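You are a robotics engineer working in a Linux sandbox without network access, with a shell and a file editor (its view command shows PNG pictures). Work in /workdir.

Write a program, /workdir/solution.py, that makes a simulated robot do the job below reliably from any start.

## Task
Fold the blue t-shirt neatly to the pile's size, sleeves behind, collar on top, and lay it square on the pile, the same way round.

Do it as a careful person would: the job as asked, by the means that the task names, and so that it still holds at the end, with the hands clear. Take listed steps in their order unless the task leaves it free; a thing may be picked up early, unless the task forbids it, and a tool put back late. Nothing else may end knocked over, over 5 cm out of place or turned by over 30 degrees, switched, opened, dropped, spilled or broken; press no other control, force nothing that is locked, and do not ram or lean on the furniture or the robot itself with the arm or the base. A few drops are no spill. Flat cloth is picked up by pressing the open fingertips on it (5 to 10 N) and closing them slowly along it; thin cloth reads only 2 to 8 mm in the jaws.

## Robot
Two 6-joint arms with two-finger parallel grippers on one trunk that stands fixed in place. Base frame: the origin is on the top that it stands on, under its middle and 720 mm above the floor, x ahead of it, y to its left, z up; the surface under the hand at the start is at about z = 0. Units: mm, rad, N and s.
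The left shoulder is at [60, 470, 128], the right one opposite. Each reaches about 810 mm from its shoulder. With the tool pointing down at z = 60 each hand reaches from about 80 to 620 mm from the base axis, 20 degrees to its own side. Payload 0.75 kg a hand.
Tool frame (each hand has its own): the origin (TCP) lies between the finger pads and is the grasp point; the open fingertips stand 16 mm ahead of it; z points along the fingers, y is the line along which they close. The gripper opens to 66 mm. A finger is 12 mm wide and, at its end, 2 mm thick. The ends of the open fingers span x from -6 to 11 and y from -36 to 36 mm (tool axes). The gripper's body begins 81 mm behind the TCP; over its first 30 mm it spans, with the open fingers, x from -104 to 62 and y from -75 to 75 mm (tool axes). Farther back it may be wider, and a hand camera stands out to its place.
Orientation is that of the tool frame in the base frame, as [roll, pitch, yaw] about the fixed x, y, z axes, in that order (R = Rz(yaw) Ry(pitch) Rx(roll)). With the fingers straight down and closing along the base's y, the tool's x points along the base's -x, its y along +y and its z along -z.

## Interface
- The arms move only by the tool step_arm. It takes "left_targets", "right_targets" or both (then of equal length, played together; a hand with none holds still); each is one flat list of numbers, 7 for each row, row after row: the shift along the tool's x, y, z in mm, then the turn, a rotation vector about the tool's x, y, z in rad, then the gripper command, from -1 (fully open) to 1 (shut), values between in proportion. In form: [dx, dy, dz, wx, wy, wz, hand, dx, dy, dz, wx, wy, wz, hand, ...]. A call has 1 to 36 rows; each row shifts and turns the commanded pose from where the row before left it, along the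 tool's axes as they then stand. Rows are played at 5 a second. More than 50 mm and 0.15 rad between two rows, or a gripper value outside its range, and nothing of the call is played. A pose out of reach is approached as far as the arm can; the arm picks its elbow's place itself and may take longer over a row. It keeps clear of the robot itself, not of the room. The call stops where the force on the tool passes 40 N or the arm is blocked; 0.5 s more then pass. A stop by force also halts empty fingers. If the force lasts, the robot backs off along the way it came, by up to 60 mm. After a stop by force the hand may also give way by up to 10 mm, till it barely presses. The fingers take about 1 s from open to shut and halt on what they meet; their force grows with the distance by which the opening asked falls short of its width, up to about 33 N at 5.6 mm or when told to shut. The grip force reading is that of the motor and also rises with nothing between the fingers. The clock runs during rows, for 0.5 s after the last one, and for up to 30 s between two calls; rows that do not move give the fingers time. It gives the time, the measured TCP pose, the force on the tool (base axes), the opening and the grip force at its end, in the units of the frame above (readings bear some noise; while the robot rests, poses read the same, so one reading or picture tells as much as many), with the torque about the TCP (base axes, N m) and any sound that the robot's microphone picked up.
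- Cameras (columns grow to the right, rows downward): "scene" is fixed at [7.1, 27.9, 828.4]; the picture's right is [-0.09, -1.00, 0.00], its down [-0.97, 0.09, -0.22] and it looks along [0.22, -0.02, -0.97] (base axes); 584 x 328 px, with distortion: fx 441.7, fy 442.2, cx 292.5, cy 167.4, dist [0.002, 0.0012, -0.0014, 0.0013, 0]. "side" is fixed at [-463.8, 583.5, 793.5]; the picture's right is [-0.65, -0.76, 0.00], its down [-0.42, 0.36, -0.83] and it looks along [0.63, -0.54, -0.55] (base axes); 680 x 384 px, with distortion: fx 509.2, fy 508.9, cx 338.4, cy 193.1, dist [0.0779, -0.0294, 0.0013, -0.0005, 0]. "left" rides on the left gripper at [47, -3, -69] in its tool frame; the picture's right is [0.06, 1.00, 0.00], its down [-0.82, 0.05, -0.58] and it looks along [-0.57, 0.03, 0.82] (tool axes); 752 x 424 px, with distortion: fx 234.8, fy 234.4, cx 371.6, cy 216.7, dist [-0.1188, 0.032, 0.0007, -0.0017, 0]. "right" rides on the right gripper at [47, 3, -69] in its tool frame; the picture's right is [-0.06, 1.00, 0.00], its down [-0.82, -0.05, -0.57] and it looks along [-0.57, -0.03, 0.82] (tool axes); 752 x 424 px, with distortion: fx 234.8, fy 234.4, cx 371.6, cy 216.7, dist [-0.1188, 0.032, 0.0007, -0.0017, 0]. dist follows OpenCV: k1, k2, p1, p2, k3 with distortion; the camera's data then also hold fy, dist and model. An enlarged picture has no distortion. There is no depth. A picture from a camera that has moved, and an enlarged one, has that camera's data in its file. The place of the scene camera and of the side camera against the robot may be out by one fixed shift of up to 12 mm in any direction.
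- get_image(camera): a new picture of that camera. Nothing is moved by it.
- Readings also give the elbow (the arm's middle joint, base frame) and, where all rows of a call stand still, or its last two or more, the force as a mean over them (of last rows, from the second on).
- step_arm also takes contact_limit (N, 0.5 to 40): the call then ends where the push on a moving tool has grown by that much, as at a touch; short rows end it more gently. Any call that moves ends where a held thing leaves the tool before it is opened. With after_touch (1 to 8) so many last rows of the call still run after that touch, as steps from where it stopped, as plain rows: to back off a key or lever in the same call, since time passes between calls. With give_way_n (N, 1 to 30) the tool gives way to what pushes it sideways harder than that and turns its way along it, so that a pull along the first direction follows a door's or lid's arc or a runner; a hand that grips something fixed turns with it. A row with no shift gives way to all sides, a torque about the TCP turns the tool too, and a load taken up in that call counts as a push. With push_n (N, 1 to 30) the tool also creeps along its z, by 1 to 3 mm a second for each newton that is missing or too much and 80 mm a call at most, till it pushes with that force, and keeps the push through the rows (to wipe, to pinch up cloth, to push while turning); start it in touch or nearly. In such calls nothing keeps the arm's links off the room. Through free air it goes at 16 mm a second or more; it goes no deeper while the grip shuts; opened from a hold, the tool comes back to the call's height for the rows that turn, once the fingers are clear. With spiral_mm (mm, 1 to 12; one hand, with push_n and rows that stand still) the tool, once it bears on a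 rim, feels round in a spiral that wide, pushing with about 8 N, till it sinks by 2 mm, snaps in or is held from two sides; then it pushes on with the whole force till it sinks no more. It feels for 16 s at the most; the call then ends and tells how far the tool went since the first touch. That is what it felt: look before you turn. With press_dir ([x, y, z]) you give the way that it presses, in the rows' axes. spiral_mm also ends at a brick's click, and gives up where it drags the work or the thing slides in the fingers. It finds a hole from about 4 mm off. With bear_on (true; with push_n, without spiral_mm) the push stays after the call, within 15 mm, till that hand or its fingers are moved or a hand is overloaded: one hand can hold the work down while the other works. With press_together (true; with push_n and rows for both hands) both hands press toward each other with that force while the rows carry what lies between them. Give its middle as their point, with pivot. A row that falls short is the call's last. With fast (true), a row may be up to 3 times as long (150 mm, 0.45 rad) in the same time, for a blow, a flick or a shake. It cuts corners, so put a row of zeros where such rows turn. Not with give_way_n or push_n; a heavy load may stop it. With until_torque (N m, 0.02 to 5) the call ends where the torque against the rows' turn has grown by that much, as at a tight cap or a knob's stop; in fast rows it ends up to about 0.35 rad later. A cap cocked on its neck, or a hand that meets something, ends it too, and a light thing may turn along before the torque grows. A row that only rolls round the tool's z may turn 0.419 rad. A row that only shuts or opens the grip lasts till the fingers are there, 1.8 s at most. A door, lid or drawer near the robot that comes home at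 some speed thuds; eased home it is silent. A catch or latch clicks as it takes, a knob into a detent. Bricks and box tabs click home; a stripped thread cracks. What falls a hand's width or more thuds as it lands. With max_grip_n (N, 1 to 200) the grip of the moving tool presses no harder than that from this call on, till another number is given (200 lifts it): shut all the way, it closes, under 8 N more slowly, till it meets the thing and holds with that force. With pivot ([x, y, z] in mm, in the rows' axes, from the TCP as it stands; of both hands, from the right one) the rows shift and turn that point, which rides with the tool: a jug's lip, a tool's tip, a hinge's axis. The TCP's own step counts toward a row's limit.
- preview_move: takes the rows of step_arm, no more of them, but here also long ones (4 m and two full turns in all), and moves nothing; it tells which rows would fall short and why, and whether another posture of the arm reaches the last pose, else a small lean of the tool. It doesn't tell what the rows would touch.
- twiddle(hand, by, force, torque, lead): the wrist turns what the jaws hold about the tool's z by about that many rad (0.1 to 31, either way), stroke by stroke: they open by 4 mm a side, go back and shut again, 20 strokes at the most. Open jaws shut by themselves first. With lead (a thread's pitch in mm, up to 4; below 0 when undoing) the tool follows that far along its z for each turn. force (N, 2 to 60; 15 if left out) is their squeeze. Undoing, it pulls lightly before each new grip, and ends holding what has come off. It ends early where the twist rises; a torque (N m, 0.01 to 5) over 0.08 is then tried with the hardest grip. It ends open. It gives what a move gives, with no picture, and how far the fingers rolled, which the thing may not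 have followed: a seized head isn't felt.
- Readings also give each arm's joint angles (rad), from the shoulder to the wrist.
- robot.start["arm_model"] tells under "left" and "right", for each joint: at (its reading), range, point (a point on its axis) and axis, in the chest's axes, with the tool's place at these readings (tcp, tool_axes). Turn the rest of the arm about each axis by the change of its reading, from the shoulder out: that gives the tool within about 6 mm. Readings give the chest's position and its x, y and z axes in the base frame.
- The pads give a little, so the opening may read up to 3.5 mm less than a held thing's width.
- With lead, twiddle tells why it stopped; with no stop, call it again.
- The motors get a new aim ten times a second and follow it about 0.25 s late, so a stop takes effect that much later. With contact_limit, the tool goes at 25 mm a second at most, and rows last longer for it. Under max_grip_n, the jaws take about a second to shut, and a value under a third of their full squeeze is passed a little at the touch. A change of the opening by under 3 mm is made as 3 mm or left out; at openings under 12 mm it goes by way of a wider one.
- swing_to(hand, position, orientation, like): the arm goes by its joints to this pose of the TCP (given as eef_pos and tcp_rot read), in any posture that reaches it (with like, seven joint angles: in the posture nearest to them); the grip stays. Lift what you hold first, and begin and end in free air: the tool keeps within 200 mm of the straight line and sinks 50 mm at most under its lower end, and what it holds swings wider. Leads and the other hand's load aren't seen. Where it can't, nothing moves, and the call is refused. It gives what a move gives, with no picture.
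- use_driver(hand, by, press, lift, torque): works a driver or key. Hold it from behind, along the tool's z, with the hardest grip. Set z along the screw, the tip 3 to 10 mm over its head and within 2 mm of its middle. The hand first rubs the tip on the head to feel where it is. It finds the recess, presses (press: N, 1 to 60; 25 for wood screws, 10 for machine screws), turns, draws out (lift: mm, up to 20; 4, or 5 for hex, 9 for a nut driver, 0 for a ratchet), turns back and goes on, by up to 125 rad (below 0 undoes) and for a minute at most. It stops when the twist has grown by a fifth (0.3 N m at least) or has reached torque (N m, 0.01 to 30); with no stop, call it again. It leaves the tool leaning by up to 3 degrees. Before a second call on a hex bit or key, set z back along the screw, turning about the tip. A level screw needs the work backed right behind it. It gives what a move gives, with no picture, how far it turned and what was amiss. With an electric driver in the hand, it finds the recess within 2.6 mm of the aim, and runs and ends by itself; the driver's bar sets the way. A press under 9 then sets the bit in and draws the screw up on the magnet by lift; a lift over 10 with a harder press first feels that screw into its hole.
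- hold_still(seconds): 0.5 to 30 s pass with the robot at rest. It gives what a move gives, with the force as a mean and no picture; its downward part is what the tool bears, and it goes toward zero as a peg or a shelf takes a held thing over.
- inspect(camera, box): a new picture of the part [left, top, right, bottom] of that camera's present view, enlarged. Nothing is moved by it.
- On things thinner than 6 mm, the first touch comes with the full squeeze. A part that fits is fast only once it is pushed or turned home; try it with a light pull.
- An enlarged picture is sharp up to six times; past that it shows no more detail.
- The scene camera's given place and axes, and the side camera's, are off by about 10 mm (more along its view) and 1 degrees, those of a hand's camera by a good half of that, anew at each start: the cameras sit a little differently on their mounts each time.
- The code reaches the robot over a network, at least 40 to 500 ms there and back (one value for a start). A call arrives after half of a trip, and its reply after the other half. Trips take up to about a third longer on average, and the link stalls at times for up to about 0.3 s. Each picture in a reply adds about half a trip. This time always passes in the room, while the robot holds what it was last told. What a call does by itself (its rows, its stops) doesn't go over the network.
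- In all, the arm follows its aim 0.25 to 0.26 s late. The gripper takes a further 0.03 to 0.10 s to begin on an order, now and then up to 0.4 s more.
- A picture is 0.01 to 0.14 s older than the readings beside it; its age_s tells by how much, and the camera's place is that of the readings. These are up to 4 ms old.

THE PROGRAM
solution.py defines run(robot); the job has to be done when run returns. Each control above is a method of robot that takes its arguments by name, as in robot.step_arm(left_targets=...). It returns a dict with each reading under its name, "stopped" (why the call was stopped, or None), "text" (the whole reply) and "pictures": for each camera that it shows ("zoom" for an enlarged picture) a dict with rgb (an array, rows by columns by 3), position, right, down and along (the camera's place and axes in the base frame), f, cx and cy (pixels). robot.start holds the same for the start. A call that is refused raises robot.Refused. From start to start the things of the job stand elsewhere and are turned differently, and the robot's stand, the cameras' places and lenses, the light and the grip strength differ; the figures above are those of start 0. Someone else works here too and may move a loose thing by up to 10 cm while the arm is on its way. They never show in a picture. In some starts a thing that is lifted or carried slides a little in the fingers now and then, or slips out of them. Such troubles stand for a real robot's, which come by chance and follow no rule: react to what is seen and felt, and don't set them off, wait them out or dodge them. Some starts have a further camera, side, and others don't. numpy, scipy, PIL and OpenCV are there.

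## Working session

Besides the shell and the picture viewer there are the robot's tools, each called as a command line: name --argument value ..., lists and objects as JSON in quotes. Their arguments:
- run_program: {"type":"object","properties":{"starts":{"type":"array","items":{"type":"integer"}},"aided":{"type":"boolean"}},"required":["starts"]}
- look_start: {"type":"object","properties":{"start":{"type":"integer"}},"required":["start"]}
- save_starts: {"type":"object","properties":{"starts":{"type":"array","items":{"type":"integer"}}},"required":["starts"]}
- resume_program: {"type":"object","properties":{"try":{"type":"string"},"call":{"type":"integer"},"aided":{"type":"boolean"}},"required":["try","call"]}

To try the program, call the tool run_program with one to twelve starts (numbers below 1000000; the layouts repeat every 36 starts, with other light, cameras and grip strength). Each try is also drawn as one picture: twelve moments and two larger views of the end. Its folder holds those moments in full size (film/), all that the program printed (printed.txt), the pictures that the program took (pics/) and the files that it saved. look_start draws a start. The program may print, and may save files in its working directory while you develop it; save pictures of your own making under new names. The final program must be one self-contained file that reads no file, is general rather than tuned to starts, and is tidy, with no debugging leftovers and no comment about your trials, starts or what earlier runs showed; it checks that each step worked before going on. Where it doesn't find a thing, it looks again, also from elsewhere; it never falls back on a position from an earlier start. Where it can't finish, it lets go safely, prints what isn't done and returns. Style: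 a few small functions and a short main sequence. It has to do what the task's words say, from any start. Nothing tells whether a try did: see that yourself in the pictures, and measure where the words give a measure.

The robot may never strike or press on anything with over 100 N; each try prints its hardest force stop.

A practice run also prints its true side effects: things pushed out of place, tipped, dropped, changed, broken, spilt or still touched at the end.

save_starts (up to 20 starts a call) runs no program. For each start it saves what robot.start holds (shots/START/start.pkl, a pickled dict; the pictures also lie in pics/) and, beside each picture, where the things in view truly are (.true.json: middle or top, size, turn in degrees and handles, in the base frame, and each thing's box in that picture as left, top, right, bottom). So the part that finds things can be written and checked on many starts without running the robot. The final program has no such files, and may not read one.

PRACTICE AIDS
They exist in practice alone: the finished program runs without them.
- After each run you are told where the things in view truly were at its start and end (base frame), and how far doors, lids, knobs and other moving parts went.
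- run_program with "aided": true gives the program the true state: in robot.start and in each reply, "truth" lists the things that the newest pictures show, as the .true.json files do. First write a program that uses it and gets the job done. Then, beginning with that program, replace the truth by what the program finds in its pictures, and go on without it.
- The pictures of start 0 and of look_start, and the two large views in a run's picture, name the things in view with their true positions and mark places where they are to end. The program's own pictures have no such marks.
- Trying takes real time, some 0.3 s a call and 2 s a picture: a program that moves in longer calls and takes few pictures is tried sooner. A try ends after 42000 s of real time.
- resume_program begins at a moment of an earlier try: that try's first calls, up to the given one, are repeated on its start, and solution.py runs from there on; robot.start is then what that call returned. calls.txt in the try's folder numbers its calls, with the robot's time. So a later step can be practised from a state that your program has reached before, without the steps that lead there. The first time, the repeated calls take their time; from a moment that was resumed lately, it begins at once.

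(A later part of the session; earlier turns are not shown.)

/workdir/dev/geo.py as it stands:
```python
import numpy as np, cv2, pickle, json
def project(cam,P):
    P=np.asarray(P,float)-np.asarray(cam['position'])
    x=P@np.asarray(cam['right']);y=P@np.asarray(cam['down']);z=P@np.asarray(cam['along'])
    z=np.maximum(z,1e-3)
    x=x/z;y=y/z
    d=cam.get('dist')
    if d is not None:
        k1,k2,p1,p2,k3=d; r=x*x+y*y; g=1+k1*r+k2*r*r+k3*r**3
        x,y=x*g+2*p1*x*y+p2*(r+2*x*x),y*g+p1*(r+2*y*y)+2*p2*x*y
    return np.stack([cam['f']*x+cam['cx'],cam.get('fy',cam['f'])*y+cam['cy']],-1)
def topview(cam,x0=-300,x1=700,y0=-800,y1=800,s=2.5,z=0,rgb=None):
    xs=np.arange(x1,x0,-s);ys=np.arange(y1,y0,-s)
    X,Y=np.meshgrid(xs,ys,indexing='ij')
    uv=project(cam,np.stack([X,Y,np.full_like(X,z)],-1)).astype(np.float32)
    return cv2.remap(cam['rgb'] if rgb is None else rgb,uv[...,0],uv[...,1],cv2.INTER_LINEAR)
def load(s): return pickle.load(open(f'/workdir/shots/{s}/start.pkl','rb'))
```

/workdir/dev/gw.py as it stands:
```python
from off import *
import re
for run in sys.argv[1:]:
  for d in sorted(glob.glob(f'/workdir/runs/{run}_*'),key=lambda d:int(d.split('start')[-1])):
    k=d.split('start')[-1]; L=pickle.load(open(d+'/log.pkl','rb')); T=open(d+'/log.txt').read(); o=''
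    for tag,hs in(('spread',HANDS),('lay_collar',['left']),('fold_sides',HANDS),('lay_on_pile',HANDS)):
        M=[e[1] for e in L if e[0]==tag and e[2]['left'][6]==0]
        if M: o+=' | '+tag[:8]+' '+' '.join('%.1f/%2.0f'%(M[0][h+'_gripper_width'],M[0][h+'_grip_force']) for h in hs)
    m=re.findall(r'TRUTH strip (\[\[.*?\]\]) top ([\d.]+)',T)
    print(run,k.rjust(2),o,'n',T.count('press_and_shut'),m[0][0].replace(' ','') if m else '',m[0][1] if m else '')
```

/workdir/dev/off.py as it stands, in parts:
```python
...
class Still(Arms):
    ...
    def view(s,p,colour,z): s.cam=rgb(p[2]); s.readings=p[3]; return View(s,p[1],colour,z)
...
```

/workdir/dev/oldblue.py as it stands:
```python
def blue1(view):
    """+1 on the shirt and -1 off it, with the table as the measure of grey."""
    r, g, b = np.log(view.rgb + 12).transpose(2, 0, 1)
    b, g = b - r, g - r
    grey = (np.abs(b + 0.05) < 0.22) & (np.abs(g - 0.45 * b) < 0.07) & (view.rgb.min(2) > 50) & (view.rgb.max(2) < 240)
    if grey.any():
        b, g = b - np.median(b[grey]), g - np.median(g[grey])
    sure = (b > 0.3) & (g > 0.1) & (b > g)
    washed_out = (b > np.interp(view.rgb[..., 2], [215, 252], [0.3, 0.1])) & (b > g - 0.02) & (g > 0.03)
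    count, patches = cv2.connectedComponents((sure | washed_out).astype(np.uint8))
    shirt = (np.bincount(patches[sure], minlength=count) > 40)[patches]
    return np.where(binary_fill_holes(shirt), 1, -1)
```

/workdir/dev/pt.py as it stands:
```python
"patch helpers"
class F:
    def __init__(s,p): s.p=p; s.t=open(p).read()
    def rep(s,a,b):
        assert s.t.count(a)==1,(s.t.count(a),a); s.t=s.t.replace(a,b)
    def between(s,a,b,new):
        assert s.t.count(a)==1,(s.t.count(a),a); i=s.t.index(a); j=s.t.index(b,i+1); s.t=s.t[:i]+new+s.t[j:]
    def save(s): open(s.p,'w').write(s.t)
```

```bash
cd /workdir/dev; sed -n 296,460p core.py
```

```text
        self.rise(hands, 170)
        self.move({hand: aim((215, 370 * SIDE[hand]), 320, -SIDE[hand] * np.pi / 2, (0, -0.22 * SIDE[hand]), OPEN)
                   for hand in hands})

    def let_go(self, hands, away=(0, 0)):
        """Open a little, so that the fingers do not spread the cloth, and draw them out of it."""
        goals = {hand: self.goal[hand] for hand in hands}
        self.set_jaws(dict.fromkeys(hands, 30))
        self.move(dict({hand: aim(goal[:2] + away, goal[2] + 45) for hand, goal in goals.items()}, step=25),
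                  {hand: aim(z=max(130, goal[2] + 60)) for hand, goal in goals.items()})

    def put_down(self):
        holding = [hand for hand in HANDS if self.goal[hand][6] == SHUT]
        if holding:
            self.move({hand: aim(z=min(self.goal[hand][2], 90)) for hand in holding}, step=30)
            self.let_go(holding)

    def press_and_shut(self, hands, force):
        """Press the open fingertips down and shut them, a second time if the squeeze has stayed weak."""
        down = np.mean([self.pose(hand)[1].inv().apply([0, 0, -1]) for hand in hands], 0)
        self.move(dict({hand: aim() for hand in hands}, rows=7), {hand: aim(jaws=SHUT) for hand in hands},
                  push_n=force, press_dir=(down / np.linalg.norm(down)).tolist(), max_grip_n=25)
        for hand in hands:
            self.goal[hand][2] = self.pose(hand)[0][2]
        weak = [hand for hand in hands if self.readings[hand + "_grip_force"] < 15]
        if weak:
            self.set_jaws(dict.fromkeys(weak, SHUT), max_grip_n=18)

    def pinch(self, goals, what, thickness=1, force=7, farther=3):
        """Pinch up the cloth under the goals. A grip thinner than thickness is spread out again and tried harder."""
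        goals = {hand: levelled(hand, goal) for hand, goal in goals.items()}
        for attempt in range(4):
            self.move(dict(goals, rows=3), step=25)
            self.move({hand: aim(goal[:2] + unit(goal[3]) * farther * attempt) for hand, goal in goals.items()},
                      {hand: aim(z=23) for hand in goals}, step=10)
            self.press_and_shut(goals, force + 2 * attempt)
            goals = {hand: goal for hand, goal in goals.items()
                     if not self.holds(hand) or (self.opening(hand) < thickness and attempt < 2)}
            if not goals:
                return
            self.set_jaws({hand: goal[6] for hand, goal in goals.items()})
        raise Trouble("the fingers got no hold of " + what)

    def carry(self, *legs, step=45):
        """Move, and check that every hand that held the shirt still does."""
        holding = [hand for hand in HANDS if self.goal[hand][6] == SHUT]
        self.move(*legs, step=step)
        if not all(self.holds(hand) for hand in holding):
            raise Trouble("the shirt slipped out of the fingers")

    def carry_exactly(self, *legs, step):
        """Carry leg by leg, so that each makes good the sag of the one before."""
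        for leg in legs:
            self.carry(leg, step=step)


# ---------------------------------------------------------------- seeing

def project(camera, points):
    rays = np.asarray(points, float) - camera["position"]
    depth = np.maximum(rays @ camera["along"], 1e-3)
    x, y = rays @ camera["right"] / depth, rays @ camera["down"] / depth
    k1, k2, p1, p2 = camera["dist"][:4]
    r2 = np.minimum(x * x + y * y, 9)
    gain = 1 + k1 * r2 + k2 * r2 * r2
    return np.stack([camera["f"] * (x * gain + 2 * p1 * x * y + p2 * (r2 + 2 * x * x)) + camera["cx"],
                     camera["fy"] * (y * gain + p1 * (r2 + 2 * y * y) + 2 * p2 * x * y) + camera["cy"]], -1)


def blue(view):
    """+1 on the shirt and -1 off it, with the table as the measure of grey. Glare goes with what it blends into."""
    r, g, b = np.log(view.rgb + 12).transpose(2, 0, 1)
    b, g, glare = b - r, g - r, view.rgb[..., 2] > 0.92 * np.percentile(view.rgb[..., 2], 99.9)
    table = (np.abs(b + 0.12) < 0.24) & (np.abs(g - 0.42 * b) < 0.08) & (view.rgb.min(2) > 50) & ~glare
    if table.any():
        b, g = b - np.percentile(b[table], 35), g - np.percentile(g[table], 35)
    shirt = binary_erosion((b > 0.33) & (g > 0.12) & (b > g), iterations=2)
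    other = ~binary_fill_holes(binary_dilation(glare | ((b > 0.22) & (g > 0.06) & (b > g))))
    return np.where(cv2.watershed(np.uint8(view.rgb), np.int32(shirt + 2 * other)) == 1, 1, -1)


def pale(view):
    """Up to +1 where it is lighter and greener than round about, like the pile's top, and down to -1."""
    rgb = cv2.blur(view.rgb, (3, 3))
    light = np.log((rgb.min(2) + 20) / (265 - rgb.min(2))) + rgb @ np.float32([-1, 2, -1]) / 50
    around = np.ones([int(56 * view.camera["f"] / (view.camera["position"][2] - view.z)) | 1] * 2)
    high = cv2.dilate(np.where(view.clear, light, -9), around)
    low = cv2.erode(np.where(view.clear, light, 9), around)
    return np.clip(2 * (2 * light - high - low) / (np.abs(high - low) + 0.5), -1, 1)


def fingertips(pose, opening):
    return pose[0] + pose[1].apply([(6, side * opening / 2, 16) for side in (-1, 1)])


def mount_error(camera, pose, opening):
    """How far a hand's camera sits from its given place, judged by where it sees the dark fingertips; [] if unclear."""
    tips = fingertips(pose, opening)
    grey, expected, offsets = np.log(camera["rgb"].mean(2, dtype=np.float32) + 20), project(camera, tips), []
    for side, tip in zip((-1, 1), expected):
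        wedge = np.ones((61, 61), np.float32)
        cv2.fillPoly(wedge, [np.array([(0, 0), (60, 30), (60, 70), (18, 70), (-4, 16)]) * (side, 1) + (30, 20)], 0)
        around = cv2.getRectSubPix(grey, (121, 121), (tip[0], tip[1] + 10))
        _, score, _, at = cv2.minMaxLoc(cv2.matchTemplate(around, wedge, cv2.TM_CCOEFF_NORMED))
        if score < 0.72:
            return []
        offsets += [at[0] - 30, at[1] - 30]
    slopes = [(project(camera, tips - axis) - expected).ravel() for axis in pose[1].apply(np.eye(3))]
    return [np.linalg.lstsq(np.transpose(slopes), offsets, rcond=None)[0]]


class View:
    """A new picture, read on a level plane: +1 on the colour sought, -1 off it, 0 where it does not tell."""

    def __init__(self, arms, name, colour, z):
        self.name, self.z = name, z
        self.camera = self.picture = arms.robot.get_image(camera=name)["pictures"][name]
        self.rgb = cv2.GaussianBlur(self.picture["rgb"].astype(np.float32), (0, 0), 0.8)
        self.clear = np.ones(self.rgb.shape[:2], np.uint8)
        if name in HANDS:
            self.read_pose = arms.read_pose(name)
            arms.mounts[name] += mount_error(self.picture, self.read_pose, arms.opening(name))
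            self.place_camera(arms)
            finger = np.array([(-16, -16), (10, -12), (330, 30), (450, 30), (450, 330), (60, 330), (-18, 25)])
            for side, tip in zip((-1, 1), project(self.camera, fingertips(arms.pose(name), arms.opening(name)))):
                cv2.fillPoly(self.clear, [np.int32(tip + finger * (side, 1))], 0)
        self.evidence = np.float32(colour(self) * self.clear)

    def place_camera(self, arms):
        """Allow for what is known by now of the joints' offsets and of the camera's mount."""
        position, rotation = displaced(self.name, self.read_pose, arms.offsets[self.name])
        turn, mount = rotation * self.read_pose[1].inv(), np.median(arms.mounts[self.name] or [(0, 0, 0)], 0)
        self.camera = dict(self.picture, **{axis: turn.apply(self.picture[axis]) for axis in ("right", "down", "along")})
        self.camera["position"] = position + turn.apply(self.picture["position"] - self.read_pose[0]) + rotation.apply(mount)

    def __call__(self, xy):
        pixels = project(self.camera, np.concatenate([xy, np.full_like(xy[..., :1], self.z)], -1))
        return cv2.remap(self.evidence, pixels.astype(np.float32), None, cv2.INTER_LINEAR)


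def square(half, cell):
    line = np.arange(-int(half / cell), int(half / cell) + 1) * float(cell)
    return np.stack(np.meshgrid(line, line), -1)


def fit(view, outline, frame, spot, size, reach, span, cell=2):
    """Shift frame by up to reach and turn it by up to span till the outline, within size of its
    point spot, suits the view best. Gives that frame and the share of the outline that agrees."""
    grid = square(max(size), cell)
    inside = np.zeros(grid.shape[:2], np.uint8)
    cv2.fillPoly(inside, [np.int32(((np.array(outline) - spot) / cell + len(grid) // 2) * 16)], 1, shift=4)
    depth = cell * (cv2.distanceTransform(inside, cv2.DIST_L2, 5) - cv2.distanceTransform(1 - inside, cv2.DIST_L2, 5))
    window = np.clip(3 - 3 * np.linalg.norm(grid / size, axis=2), 0, 1)
    weights = np.float32(np.sign(depth) * np.exp(-(np.clip(depth, -99, 99) / 22) ** 2) * window)
    best, search = (frame, -1), square(max(size) + reach, cell) + spot
    for turn in np.linspace(-span, span, 2 * int(span / 0.045) + 1):
        tried = frame.pinned(spot, frame.at(spot), turn)
        scores = cv2.matchTemplate(view(tried.at(search)), weights, cv2.TM_CCORR) / np.abs(weights).sum()
        _, score, _, at = cv2.minMaxLoc(scores)
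        if score > best[1]:
            best = tried.pinned(spot, tried.at(spot + (np.array(at) - len(scores) // 2) * cell)), score
    return best


def edge(view, start, way, reach=150):
```

```bash
cd /workdir/dev; cat c3.py; echo ------; cat c4.py; echo ------; cat c2.py; echo -----; cat spy.py; echo -----; cat real.py; echo ----; cat mk.py
```

```text
from c2 import *
A=pickle.load(open('/tmp/blue.pkl','rb')); D=np.array(pickle.load(open('/tmp/d.pkl','rb'))); print(np.percentile(D,[50,90,99],axis=0)); S=Still(); ims=[];lab=[]
for i in [*np.argsort(-D[:,0])[:16:4],*np.argsort(-D[:,1])[:12]]:
    run,k,p=A[i]; S.mounts={h:[] for h in HANDS}; V=S.view(p,blue1,8); im=V.picture['rgb'][...,::-1].copy()
    for m,c in((V.evidence>0,(0,0,255)),(blue2(V)*V.clear>0,(0,200,0))): cv2.drawContours(im,cv2.findContours(m.astype(np.uint8),cv2.RETR_LIST,cv2.CHAIN_APPROX_NONE)[0],-1,c,2)
    ims.append(im); lab.append(run+' '+k)
sheet(ims,4,'/workdir/view/a.png',lab,.53)
------
from off import *
exec(open('oldblue.py').read())
A=pickle.load(open('/tmp/blue.pkl','rb')); S=Still(); R=[]
for i,(run,k,p) in enumerate(A):
    S.mounts={h:[] for h in HANDS}; V=S.view(p,blue,8); o=np.uint8(blue1(V)>0); H=np.zeros_like(o)
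    if o.any(): cv2.fillConvexPoly(H,cv2.convexHull(cv2.findNonZero(o)),1)
    n=V.evidence>0; leak=(n&(cv2.dilate(H,np.ones((7,7)))==0)).sum(); im=None
    if leak>150:
        im=V.picture['rgb'][...,::-1].copy()
        for m,c in((o*V.clear,(0,0,255)),(n,(0,200,0))): cv2.drawContours(im,cv2.findContours(m.astype(np.uint8),cv2.RETR_LIST,cv2.CHAIN_APPROX_NONE)[0],-1,c,2)
    R.append((leak,im,run+' '+k)); del p[2]['rgb']
R.sort(key=lambda r:-r[0]); print([r[0] for r in R[:30]]); R=[r for r in R[:16] if r[1] is not None]; sheet([r[1] for r in R],4,'/workdir/view/a.png',[r[2] for r in R],.53)
------
from off import *
exec(open('oldblue.py').read())
def blue2(view):
    """+1 on the shirt and -1 off it, with the table as the measure of grey. Glare goes with what it blends into."""
    r, g, b = np.log(view.rgb + 12).transpose(2, 0, 1)
    b, g, glare = b - r, g - r, view.rgb[..., 2] > 0.92 * np.percentile(view.rgb[..., 2], 99.9)
    table = (np.abs(b + 0.12) < 0.24) & (np.abs(g - 0.42 * b) < 0.08) & (view.rgb.min(2) > 50) & ~glare
    if table.any():
        b, g = b - np.percentile(b[table], 35), g - np.percentile(g[table], 35)
    shirt = binary_erosion((b > 0.33) & (g > 0.12) & (b > g), iterations=2)
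    other = ~binary_fill_holes(binary_dilation(glare | ((b > 0.22) & (g > 0.06) & (b > g))))
    return np.where(cv2.watershed(np.uint8(view.rgb), np.int32(shirt + 2 * other)) == 1, 1, -1)
if __name__=='__main__':
    A=pickle.load(open('/tmp/blue.pkl','rb')); S=Still(); D=[]
    for i,(run,k,p) in enumerate(A):
        S.mounts={h:[] for h in HANDS}; V=S.view(p,blue1,8); n=blue2(V)*V.clear; del p[2]['rgb']; D.append((((n>0)&(V.evidence<0)).sum(),((n<0)&(V.evidence>0)).sum()))
    pickle.dump(D,open('/tmp/d.pkl','wb'))
-----


# ======================= dev only =======================
import sys as _sys, time as _time, pickle as _pickle, traceback as _tb
np.set_printoptions(suppress=True,precision=1,linewidth=200)
_LOG=open('log.txt','w'); _REC=[]; _G={}
def print(*a):
    _LOG.write(' '.join(map(str,a))+'\n'); _LOG.flush()
_BODY=np.array([[x,y,z] for x in np.linspace(-104,62,6) for y in np.linspace(-75,75,5) for z in(-81,-111)]+[[x,y,z] for x in(47,85) for y in(-22,22) for z in(-55,-100)]+[[x,y,z] for x in(-30,30) for y in(-30,30) for z in(-160,-200,-230)]+[[0,y,z] for y in(-36,36) for z in(-40,16)])
_W={}
def _where():
    f=_sys._getframe(2); n=[]
    while f and f.f_code.co_name not in('run','_run'):
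        if f.f_code.co_name not in('move','carry','picture','__init__','<dictcomp>','<listcomp>','_w','<lambda>','fold_shirt','carry_exactly'): n.append(f.f_code.co_name)
        f=f.f_back
    return '.'.join(n[::-1])
def _warn(tag,poses):
    P={h:p+R.apply(_BODY) for h,(p,R) in poses.items()}; d={'hands':np.linalg.norm(P['left'][:,None]-P['right'],axis=2).min()-30}
    for h,Q in P.items():
        x=np.interp(Q[:,2],[100,420],[0,-100]); d['pole'+h[0]]=(np.hypot(Q[:,0]-x,Q[:,1])-np.where(Q[:,2]<105,48,22)).min()-20
        d['window'+h[0]]=570-Q[:,0].max(); d['base'+h[0]]=np.linalg.norm((Q-ARM_ROOT[h])[:,:2],axis=1).min()-70
    for k,v in d.items():
        if v<_W.get((tag,k),0): _W[tag,k]=v
class Spy:
    def __init__(s,robot): s.r=robot; s.start=robot.start; s.Refused=robot.Refused; s.truth=robot.start.get('truth'); s.n=0; s.dry=type(robot).__name__=='Fake'
    def step_arm(s,**a):
        tag=_where(); t0=_time.time(); A=_G['arms']; r=s.r.step_arm(**a); s.n+=1
        print('%d %s wall %.0f clock %s %s'%(s.n,tag,_time.time()-t0,r.get('clock'),r['stopped'] or ''))
        for h in HANDS:
            if h+'_targets' in a:
                R=Rotation.from_euler('xyz',r[h+'_tcp_rot']); M=R.as_matrix()
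                print('    %s cmd %s off %s rot %s tilt %.0f cross %.0f F %s w %.1f gf %.0f'%(h[0],A.sent[h][0].round(),r[h+'_eef_pos']-A.sent[h][0],np.degrees((R*A.sent[h][1].inv()).as_rotvec()),np.degrees(np.arccos(np.clip(-M[2,2],-1,1))),np.degrees(np.arcsin(M[2,1])),r[h+'_force'],r[h+'_gripper_width'],r[h+'_grip_force']))
        x=[e for e in r['text'].split('chest axes')[1].split('\n')[1:] if e.strip()]+[e for e in r['text'].split('clock')[0].split('\n') if e.strip() and not s.dry]
        if x and x!=_G.get('x'): print('    TEXT',' '.join(x)[:400])
        _G['x']=x; _REC.append((tag,{k:v for k,v in r.items() if k not in('text','pictures')},dict(A.goal)))
        return r
    def get_image(s,camera):
        r=s.r.get_image(camera=camera); s.n+=1
        if r.get('truth'): s.truth=r['truth']
        _REC.append(('pic '+camera,{k:v for k,v in r['pictures'][camera].items() if k!='rgb'},r.get('truth'),_where())); return r
    def __getattr__(s,k): return getattr(s.r,k)
def _shirt():
    T=[t for t in _G['spy'].truth or [] if 'blue' in t['name']]; return T[0] if T else None
def _pile():
    if _G['spy'].dry and 'pile' not in _G: _G['pile']=Frame((75,215),np.radians(151))
    T=sorted([t for t in _G['spy'].truth or [] if 'folded' in t['name']],key=lambda t:-t['centre'][2])
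    if T and T[0]['centre'][2]>25: _G['pile']=Frame(T[0]['centre'][:2],np.radians(T[0]['yaw']+90))
    return _G.get('pile')
def _tell(tag,F=None,cams=('scene',)):
    for c in cams:
        if c!='side' or c in _G['spy'].start['pictures']: _G['spy'].get_image(camera=c)
    t=_shirt()
    if t: print('  TRUTH',tag,[[*(F.inside(p[:2]) if F else np.array(p[:2])).round().astype(int).tolist(),int(p[2])] for p in(*t['own_corners'],t['neck'])],'top',t['top_z'],'corners',[(F.inside(p[:2]) if F else np.array(p[:2])).round().astype(int).tolist() for p in t['corners']])
def _hook(name,after=None,before=None,cls=None):
    f=getattr(cls,name) if cls else globals()[name]
    def _w(*a,**k):
        if before: before(*a,**k)
        r=f(*a,**k); q=after(r,*a,**k) if after else None
        return r if q is None else q
    setattr(cls,name,_w) if cls else globals().__setitem__(name,_w)
def _fit(r,view,outline,frame,spot,*a):
    if _G.get('quiet'): _G['quiet'].append(r[1]); return (frame,1) if _G['spy'].dry else None
    print('    FIT %.2f moved'%r[1],frame.inside(r[0].at(spot))-spot,'turn %.0f'%np.degrees(r[0].angle-frame.angle)); _REC.append(('fit',r[0].origin,r[0].angle,r[0].flip,r[1])); _G['frame']=r[0]
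    if outline is PILE and _pile(): print('      vs truth',_pile().inside(r[0].at(spot))-spot,'%.0f'%np.degrees(wrap(r[0].angle-_pile().angle)))
    if _G['spy'].dry and a[1]<150: return frame,1
def _reconciled(r,arms,views,pile):
    q=np.array(_G.pop('quiet')[1:]).reshape(5,-1); print('  VOTE %.3f %.3f'%(q[0].mean(),q[1].mean()),'scores',(q[-1]*100).astype(int)); print('  MOUNT',[(len(m),np.median(m,0)) for m in arms.mounts.values() if m])
    if _G['spy'].dry: arms.offsets={h:np.zeros(8) for h in HANDS}
    print('  OFFSETS',*[np.degrees(o) for o in arms.offsets.values()]); _REC.append(('offsets',dict(arms.offsets))); return _pilecheck('near',r)
def _pilecheck(tag,F):
    P=_pile()
    if P: print('  PILE',tag,P.inside(F.origin),'turn %.1f'%np.degrees(wrap(F.angle-P.angle)))
    _REC.append(('pile',F.origin,F.angle))
    if _G['spy'].dry: return P
_plan=Arms.plan
def _plan2(s,leg,hands,step):
    tag=_where().replace('._plan2','')
    for row in _plan(s,leg,hands,step): _warn(tag,row[1]); yield row
Arms.plan=_plan2
_hook('__init__',lambda r,s,robot:_G.__setitem__('arms',s),cls=Arms)
_hook('fit',_fit)
_hook('pile_guesses',lambda r,a:[_pilecheck('guess',g) or g for g in r])
_hook('reconcile',_reconciled,lambda *a:_G.__setitem__('quiet',[0]))
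_hook('find_end',lambda r,a,h,tip,out:print('    END moved',Frame(tip,heading(out)).inside(r[0]),'width',r[1]) or ((tip,180) if _G['spy'].dry or _G.get('ghost') else None))
_hook('middle_across',lambda r,a,h,p,*k:(p,180,r[2]) if _G['spy'].dry or _G.get('ghost') else None)
_hook('free_place',lambda r,*a:print('  STRIP at',r.origin))
_run=run
def run(robot):
    _G['spy']=s=Spy(robot); t0=_time.time(); _pile()
    try: _setup(s); _run(s); _finish(s)
    except Exception: print('CRASH',_tb.format_exc())
    print('WARN',' '.join('%s/%s:%d'%(*k,v) for k,v in _W.items() if v<-10)); print('total wall %.0f'%(_time.time()-t0)); _pickle.dump(_REC,open('log.pkl','wb'))
def _finish(s): pass
-----
def _setup(s):
    def stage(tag,F=lambda r,*a:r): return lambda r,*a:_tell(tag,F(r,*a))
    _hook('spread',stage('spread')); _hook('lay_collar',stage('collar')); _hook('fold_sides',stage('strip',lambda r,a,f:f))
    _hook('measure_strip',lambda r,a,f:_tell('fold',r,()))
    _hook('carry_exactly',before=lambda *a,**k:_tell('hang',_pile(),('scene','side')),cls=Arms)
    v=_VAR.get(round(float(np.sum(s.start['left_eef_pos'])+np.sum(s.start['right_eef_pos'])),1),{}); globals().update(v); print('VARIANT',v)
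    def trials(r,arms,strip):
        way=strip.flip; F=Frame(strip.at((0,0)),strip.angle+np.pi)
        for v,(jaws,force) in zip((-355,-288),_G.get('T',globals().get('TRIALS',()))):
            if v==-355: arms.park(); arms.move(astride(F,v,200,way,LEAN))
            arms.move(astride(F,v,80,way,LEAN)); goals={h:levelled(h,np.r_[g[:6],jaws]) for h,g in astride(F,v,45,way,LEAN).items()}
            arms.move(dict(goals,rows=3),{h:aim(z=21) for h in goals},step=15); arms.press_and_shut(goals,force); w=[arms.opening(h) for h in HANDS]
            arms.move({h:aim(z=50) for h in HANDS},step=15); print('  TRIAL',jaws,force,w,[(arms.opening(h),arms.readings[h+'_grip_force']) for h in HANDS])
            arms.move({h:aim(z=18) for h in HANDS},step=15); arms.move({h:aim(jaws=jaws) for h in HANDS}); arms.move({h:aim(z=80) for h in HANDS})
        if globals().get('TRIALS'): arms.park()
    _hook('fold_sides',trials)
def _finish(s):
    a=_G['arms']; P=_pile(); print('FINISH'); _tell('end',P,('scene','side'))
    n,f=near_and_far(P); look_at_pile(a,n,P,340,0,0,0); _tell('end',P,()); a.park([n]); look_at_pile(a,f,P,260,.9,0,0); a.park([f])
----
"mk.py 'starts:dict' ... -> dev solution with per-start variants"
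import sys,pickle,numpy as np
V={}
for a in sys.argv[1:]:
    ks,d=a.split(':',1)
    for k in ks.split(','):
        s=pickle.load(open(f'/workdir/shots/{k}/start.pkl','rb')); V.setdefault(round(float(np.sum(s['left_eef_pos'])+np.sum(s['right_eef_pos'])),1),{}).update(eval('dict(%s)'%d))
open('/workdir/solution.py','w').write(''.join(open(f).read() for f in('core.py','spy.py','real.py'))+'_VAR=%r\n'%V)
```

```bash
cd /workdir/dev; ls -la /tmp/blue.pkl; cat off.py | head -40; cat c1.py; cat endv.py; cat stv.py; cat sw.py
```

```text
-rw-r--r-- 1 agent agent 2742349 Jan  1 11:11 /tmp/blue.pkl
"offline helpers: a stand-in for Arms that serves saved pictures"
import json,pickle,glob,time,sys
exec(open('/workdir/dev/core.py').read())
from ld import pics,rgb
from geo import load
from sheet import sheet
np.set_printoptions(suppress=True,precision=1,linewidth=200)
class Still(Arms):
    "serves saved pictures: s.view(p,colour,z)"
    def __init__(s): s.robot=s; s.offsets={h:np.zeros(8) for h in HANDS}; s.mounts={h:[] for h in HANDS}
    def get_image(s,camera): return {'pictures':{camera:s.cam}}
    def view(s,p,colour,z): s.cam=rgb(p[2]); s.readings=p[3]; return View(s,p[1],colour,z)
def things(k): return json.load(open(f'/workdir/shots/{k}/pics/000_scene.true.json'))['things']
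def true_heap(k):
    t=[t for t in things(k) if 'blue' in t['name']][0]; A,B=np.array(t['own_corners'][2:])[:,:2]; return Frame(A,heading(B-A)+np.pi/2)
def true_pile(k):
    T=sorted([t for t in things(k%36) if 'folded' in t['name']],key=lambda t:-t['centre'][2])
    if T and T[0]['centre'][2]>25: return Frame(T[0]['centre'][:2],np.radians(T[0]['yaw']+90))
def pile_of(P):
    for p in P:
        T=sorted([t for t in p[4] or [] if 'folded' in t['name']],key=lambda t:-t['centre'][2])
        if T and T[0]['centre'][2]>25: return Frame(T[0]['centre'][:2],np.radians(T[0]['yaw']+90))
def rect(c,F,z,half=150,cell=1):
    xy=F.at(square(half,cell)*(1,-1)); px=project(c,np.concatenate([xy,np.full_like(xy[...,:1],z)],-1)).astype(np.float32)
    return cv2.remap(c['rgb'][...,::-1],px,None,cv2.INTER_LINEAR)
from off import *
out=[]
for d in sorted(glob.glob('/workdir/runs/02[0126]_*')):
    run,k=d.split('/')[-1].split('_start'); P=pics(run,k)
    for p in P:
        if p[1] in HANDS and any(s in p[0] for s in('measure_strip','home_in','_finish')): out.append((run,k,p))
pickle.dump(out,open('/tmp/blue.pkl','wb')); print(len(out))
seen=set()
for run,k,p in out:
    if 'find_end' in p[0] and (k,p[1]) not in seen:
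        seen.add((k,p[1])); c=cv2.GaussianBlur(rgb(p[2])['rgb'].astype(np.float32),(0,0),.8); r,g,b=np.log(c+12).transpose(2,0,1); b,g=b-r,g-r
        T=np.zeros(b.shape,bool); T[60:170,130:230]=1; T[60:170,530:620]=1; S=np.zeros_like(T); S[90:160,340:410]=1
        f=lambda m:'%5.2f %5.2f %3d'%(np.median(b[m]),np.median(g[m]),np.median(c[m][:,2])); print(k.rjust(2),p[1][0],f(T),'|',f(S),'| d %.2f %.2f'%(np.median(b[S])-np.median(b[T]),np.median(g[S])-np.median(g[T])),end='      ' if p[1]=='right' else '\n')
from off import *
run=sys.argv[1]; ims=[];lab=[]
for d in sorted(glob.glob(f'/workdir/runs/{run}_*'),key=lambda d:int(d.split('start')[-1])):
    k=d.split('start')[-1]
    if len(sys.argv)>2 and k not in sys.argv[2].split(','): continue
    P=pics(run,k); L=pickle.load(open(d+'/log.pkl','rb')); S=Still(); O=[e[1] for e in L if e[0]=='offsets']
    if O: S.offsets=O[-1]
    Q=[p for p in P if '_finish' in p[0] and p[1] in HANDS]
    if not Q: continue
    for p in P[2:16]:
        if p[1]==Q[0][1]: S.view(p,blue,0)
    F=pile_of(P[::-1]) or Frame(*[e[1:] for e in L if e[0]=='pile'][-1]); V=S.view(Q[0],blue,55); im=rect(V.camera,F,55,160,.8)
    cv2.rectangle(im,(200-118,200-143),(200+118,200+143),(0,0,255),1); ims.append(im); lab.append(k)
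sheet(ims,4,'/workdir/view/a.png',lab,1)
from off import *
# stv.py run stage [starts]: rectified scene views after a stage
run,stage=sys.argv[1:3]; ims=[];lab=[]
for d in sorted(glob.glob(f'/workdir/runs/{run}_*'),key=lambda d:int(d.split('start')[-1])):
    k=d.split('start')[-1]
    if len(sys.argv)>3 and k not in sys.argv[3].split(','): continue
    P=[p for p in pics(run,k) if p[1]=='scene' and '_tell' in p[0]]; p=P[int(stage)]; t=[t for t in p[4] if 'blue' in t['name']][0]
    hem=np.mean(t['own_corners'][:2],0)[:2]; neck=np.array(t['neck'][:2]); F=Frame(t['centre'][:2],heading(neck-hem))
    im=rect(rgb(p[2]),F,8,270 if stage<'2' else 240,1.35 if stage<'2' else .8); ims.append(im if stage<'2' else im[:,150:-150]); lab.append(k)
sheet(ims,4 if stage<'2' else 6,'/workdir/view/a.png',lab,1 if stage<'2' else .88)
from off import *
import re
# strip: distance of both side edges from the neck (u>0 is the held side)
for run in sys.argv[1:]:
  A=[]
  for d in sorted(glob.glob(f'/workdir/runs/{run}_*'),key=lambda d:int(d.split('start')[-1])):
    k=d.split('start')[-1]; T=open(d+'/log.txt').read(); m=re.findall(r'TRUTH strip (\[\[.*?\]\]) top ([\d.]+) corners (.*)',T)
    if not m: continue
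    o,c=np.array(eval(m[0][0])),np.array(eval(m[0][2])); a,b=c[c[:,1]<200],c[c[:,1]>200]; w=re.findall(r'\nstrip .*\] ([\d.]+) ([\d.]+) ([\d.]+)\n',T)
    r=[o[4,0],a[:,0].min(),a[:,0].max(),b[:,0].min(),b[:,0].max(),o[:2,0].min(),o[:2,0].max(),o[4,1],b[:,1].min(),b[:,1].max()]+[int(float(x)) for x in (w[0] if w else (0,0,0))]; A.append(r)
    print(run,k.rjust(2),'neck %3d sh %4d %3d hem %4d %3d seams %4d %3d | v %3d %3d %3d | seen %d %d %d'%tuple(r))
  print('   med neck %3d sh %4d %3d hem %4d %3d seams %4d %3d | v %3d %3d %3d | seen %d %d %d'%tuple(np.median(A,0)))
```

```bash
cd /workdir/dev; python3 - <<'E'
from pt import F
f=F('core.py')
f.rep("""    b, g, glare = b - r, g - r, view.rgb[..., 2] > 0.92 * np.percentile(view.rgb[..., 2], 99.9)
    table = (np.abs(b + 0.12) < 0.24) & (np.abs(g - 0.42 * b) < 0.08) & (view.rgb.min(2) > 50) & ~glare
""","""    b, g, white = b - r, g - r, view.rgb.min(2)
    glare = white > 0.8 * np.percentile(white, 99.9)
    table = (np.abs(b + 0.12) < 0.24) & (np.abs(g - 0.42 * b) < 0.08) & (white > 50) & ~glare
""")
f.save()
E
time python3 c4.py
```

```text
[np.int64(7314), np.int64(6646), np.int64(5868), np.int64(5413), np.int64(4744), np.int64(3654), np.int64(3558), np.int64(3412), np.int64(3064), np.int64(2834), np.int64(2776), np.int64(2495), np.int64(2416), np.int64(2214), np.int64(2102), np.int64(2070), np.int64(1984), np.int64(1785), np.int64(1696), np.int64(1569), np.int64(1450), np.int64(1445), np.int64(1437), np.int64(1257), np.int64(1229), np.int64(1181), np.int64(1159), np.int64(1157), np.int64(1149), np.int64(1121)]
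real	1m21.752s
user	1m17.940s
sys	0m3.516s
```

View /workdir/view/a.png

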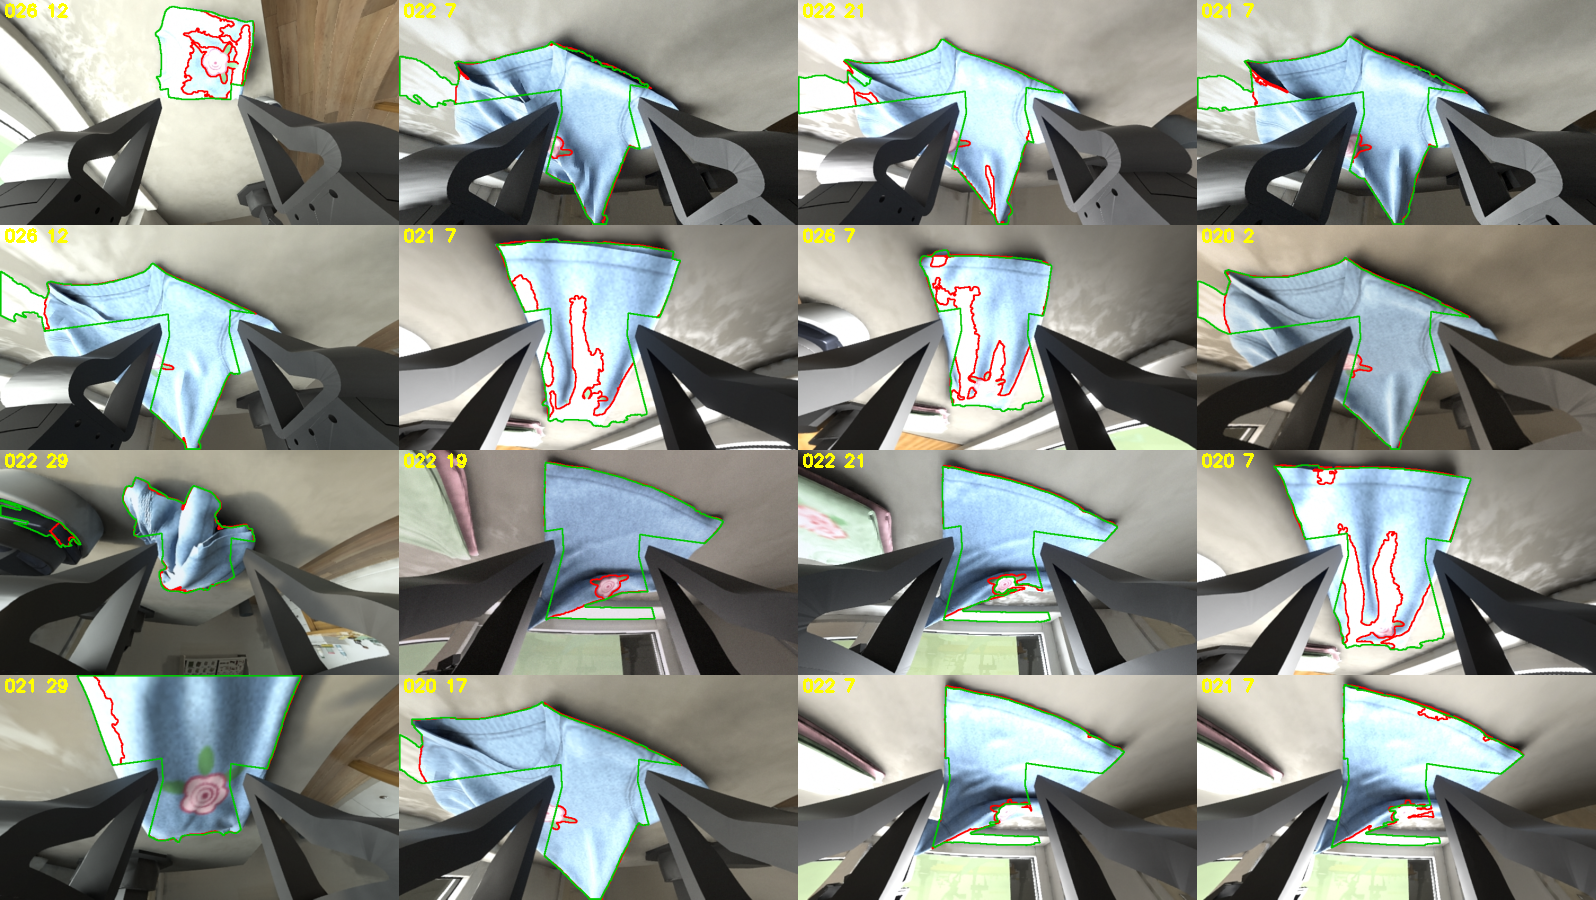

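```bash
cd /workdir/dev; python3 endv.py 026; python3 sw.py 026; python3 fl.py 026 2>/dev/null | head -30; python3 gw.py 026
```

```text
026  1 neck   2 sh  -87  87 hem  -87  94 seams  -31  46 | v   8 423 433 | seen 146 187 182
026  4 neck   6 sh  -77 103 hem -100 110 seams  -66  53 | v   8 417 430 | seen 204 199 203
026  5 neck  12 sh  -81 105 hem  -95  98 seams  -47  56 | v   3 421 428 | seen 198 188 195
026  7 neck   6 sh  -81  93 hem  -83 100 seams  -27  77 | v  14 426 434 | seen 185 110 185
026 12 neck   1 sh  -82  95 hem  -80 106 seams  -13  62 | v  11 431 438 | seen 184 182 187
026 16 neck   0 sh  -79  95 hem  -97 101 seams  -39  53 | v   7 428 435 | seen 187 185 196
026 20 neck   4 sh  -76  91 hem -105  84 seams  -71  17 | v   6 427 432 | seen 198 192 191
026 23 neck   8 sh  -80 100 hem  -88 105 seams  -30  60 | v  14 430 439 | seen 187 187 199
026 25 neck   3 sh  -75  98 hem  -85 104 seams  -42  50 | v   9 425 432 | seen 190 189 189
026 26 neck  12 sh  -87  89 hem  -87  93 seams  -42  50 | v   5 428 431 | seen 199 192 187
026 29 neck  -1 sh  -51  94 hem -102  71 seams  -44  37 | v   4 423 425 | seen 167 182 191
026 33 neck  22 sh  -76 104 hem  -80 103 seams  -31  63 | v   2 423 423 | seen 201 200 195
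   med neck   5 sh  -79  95 hem  -87 100 seams  -40  53 | v   7 425 432 | seen 188 187 191
026  1  | far  w 5.7 gf 28 dl 0.37 hem  -35  -30  -26 sh  -86 fold  -73 | near w 6.3 gf 25 dl 0.42 hem   42   25   33 sh   89 fold   80
026  4  | far  w 6.1 gf 19 dl 0.31 hem  -55  -55  -72 sh -113 fold -100 | near w 5.8 gf 15 dl 0.34 hem   63   33   50 sh  100 fold  100
026  5  | far  w 6.5 gf 16 dl 0.23 hem  -58  -28  -35 sh  -90 fold  -99 | near w 5.9 gf 17 dl -0.16 hem   44   64   60 sh  121 fold   82
026  7  | far  w 3.6 gf 24 dl 0.31 hem    5  -34  -45 sh -114 fold  -44 | near w 3.8 gf 28 dl 0.29 hem  108  105   94 sh   91 fold  111
026 12  | far  w 5.7 gf 31 dl 0.48 hem  -12  -15  -28 sh  -94 fold  -83 | near w 5.5 gf 27 dl 0.24 hem   63   57   78 sh  106 fold   96
026 16  | far  w 6.0 gf 26 dl 0.76 hem  -37  -31  -42 sh  -94 fold  -96 | near w 5.9 gf 30 dl 0.13 hem   55   29   49 sh   97 fold   83
026 20  | far  w 5.8 gf 20 dl 0.23 hem  -19  -19  -23 sh -102 fold  -91 | near w 6.7 gf 18 dl -0.05 hem   70   67   92 sh   85 fold  104
026 23  | far  w 7.8 gf 18 dl 0.31 hem  -28  -17  -39 sh  -87 fold  -82 | near w 5.9 gf 18 dl 0.35 hem   62   30   47 sh  120 fold   95
026 25  | far  w 6.1 gf 25 dl 0.27 hem  -38  -29  -43 sh  -87 fold  -83 | near w 5.2 gf 29 dl 0.30 hem   54   21   36 sh  123 fold   97
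026 26  | far  w 5.8 gf 20 dl 0.14 hem  -55  -52  -62 sh -108 fold  -98 | near w 6.4 gf 20 dl 0.18 hem   36   48   66 sh  110 fold   89
026 29  | far  w 6.6 gf 15 dl 0.31 hem  -31  -46  -54 sh -101 fold  -79 | near w 5.9 gf 17 dl 0.25 hem   50   45   55 sh   77 fold   76
026 33  | far  w 6.2 gf 24 dl 0.40 hem  -62  -61  -99 sh  -87 fold -112 | near w 4.3 gf 25 dl 0.01 hem   32   62  103 sh  138 fold   93
026  1  | spread 3.3/31 2.8/30 | lay_coll 3.9/30 | fold_sid 3.8/29 3.1/32 | lay_on_p 5.7/28 6.3/25 n 4 [[-31,428,2],[46,423,2],[-45,84,7],[41,112,6],[2,8,2]] 28.0
026  4  | spread 3.4/25 3.7/17 | lay_coll 3.4/27 | fold_sid 3.4/27 3.4/17 | lay_on_p 5.8/15 6.1/19 n 7 [[53,423,2],[-66,422,2],[36,97,1],[-17,88,5],[6,8,2]] 27.0
026  5  | spread 3.4/23 3.2/23 | lay_coll 3.6/23 | fold_sid 3.6/23 3.9/13 | lay_on_p 5.9/17 6.5/16 n 9 [[56,423,2],[-47,423,2],[38,110,1],[-29,97,5],[12,3,2]] 24.0
026  7  | spread 3.4/30 3.8/28 | lay_coll 3.4/33 | fold_sid 3.4/33 3.4/22 | lay_on_p 3.6/24 3.8/28 n 4 [[-27,429,2],[77,432,2],[-47,99,12],[59,93,1],[6,14,2]] 28.0
026 12  | spread 3.1/33 3.6/26 | lay_coll 3.9/34 | fold_sid 3.9/33 3.4/33 | lay_on_p 5.7/31 5.5/27 n 4 [[-13,430,2],[62,436,1],[-21,96,17],[52,105,1],[1,11,2]] 26.0
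026 16  | spread 3.2/33 3.6/29 | lay_coll 3.5/33 | fold_sid 3.4/33 3.1/33 | lay_on_p 6.0/26 5.9/30 n 4 [[-39,433,2],[53,431,2],[-45,86,10],[49,106,1],[0,7,2]] 23.0
026 20  | spread 3.8/17 3.6/17 | lay_coll 3.8/16 | fold_sid 3.8/16 3.2/27 | lay_on_p 6.7/18 5.8/20 n 9 [[17,418,2],[-71,428,2],[11,104,1],[-39,71,5],[4,6,2]] 33.0
026 23  | spread 3.4/20 3.8/22 | lay_coll 3.8/21 | fold_sid 3.6/20 3.4/23 | lay_on_p 7.8/18 5.9/18 n 7 [[-30,435,2],[60,425,5],[-14,85,16],[64,110,1],[8,14,2]] 25.0
026 25  | spread 3.2/33 3.8/26 | lay_coll 3.8/33 | fold_sid 3.5/33 3.5/33 | lay_on_p 6.1/25 5.2/29 n 4 [[-42,427,2],[50,429,1],[-1,82,19],[60,107,1],[3,9,2]] 26.0
026 26  | spread 3.5/26 3.4/25 | lay_coll 3.8/16 | fold_sid 3.8/16 3.8/26 | lay_on_p 6.4/20 5.8/20 n 5 [[50,423,2],[-42,424,2],[35,109,1],[-43,85,6],[12,5,2]] 27.0
026 29  | spread 2.3/22 3.5/19 | lay_coll 3.1/22 | fold_sid 3.1/21 3.5/22 | lay_on_p 5.9/17 6.6/15 n 6 [[37,422,3],[-44,420,2],[52,96,1],[-18,101,14],[-1,4,2]] 29.0
026 33  | spread 3.7/22 3.4/33 | lay_coll 3.4/32 | fold_sid 3.4/32 4.0/33 | lay_on_p 4.3/25 6.2/24 n 5 [[63,390,12],[-31,417,1],[37,97,1],[3,86,13],[22,2,2]] 28.0
```

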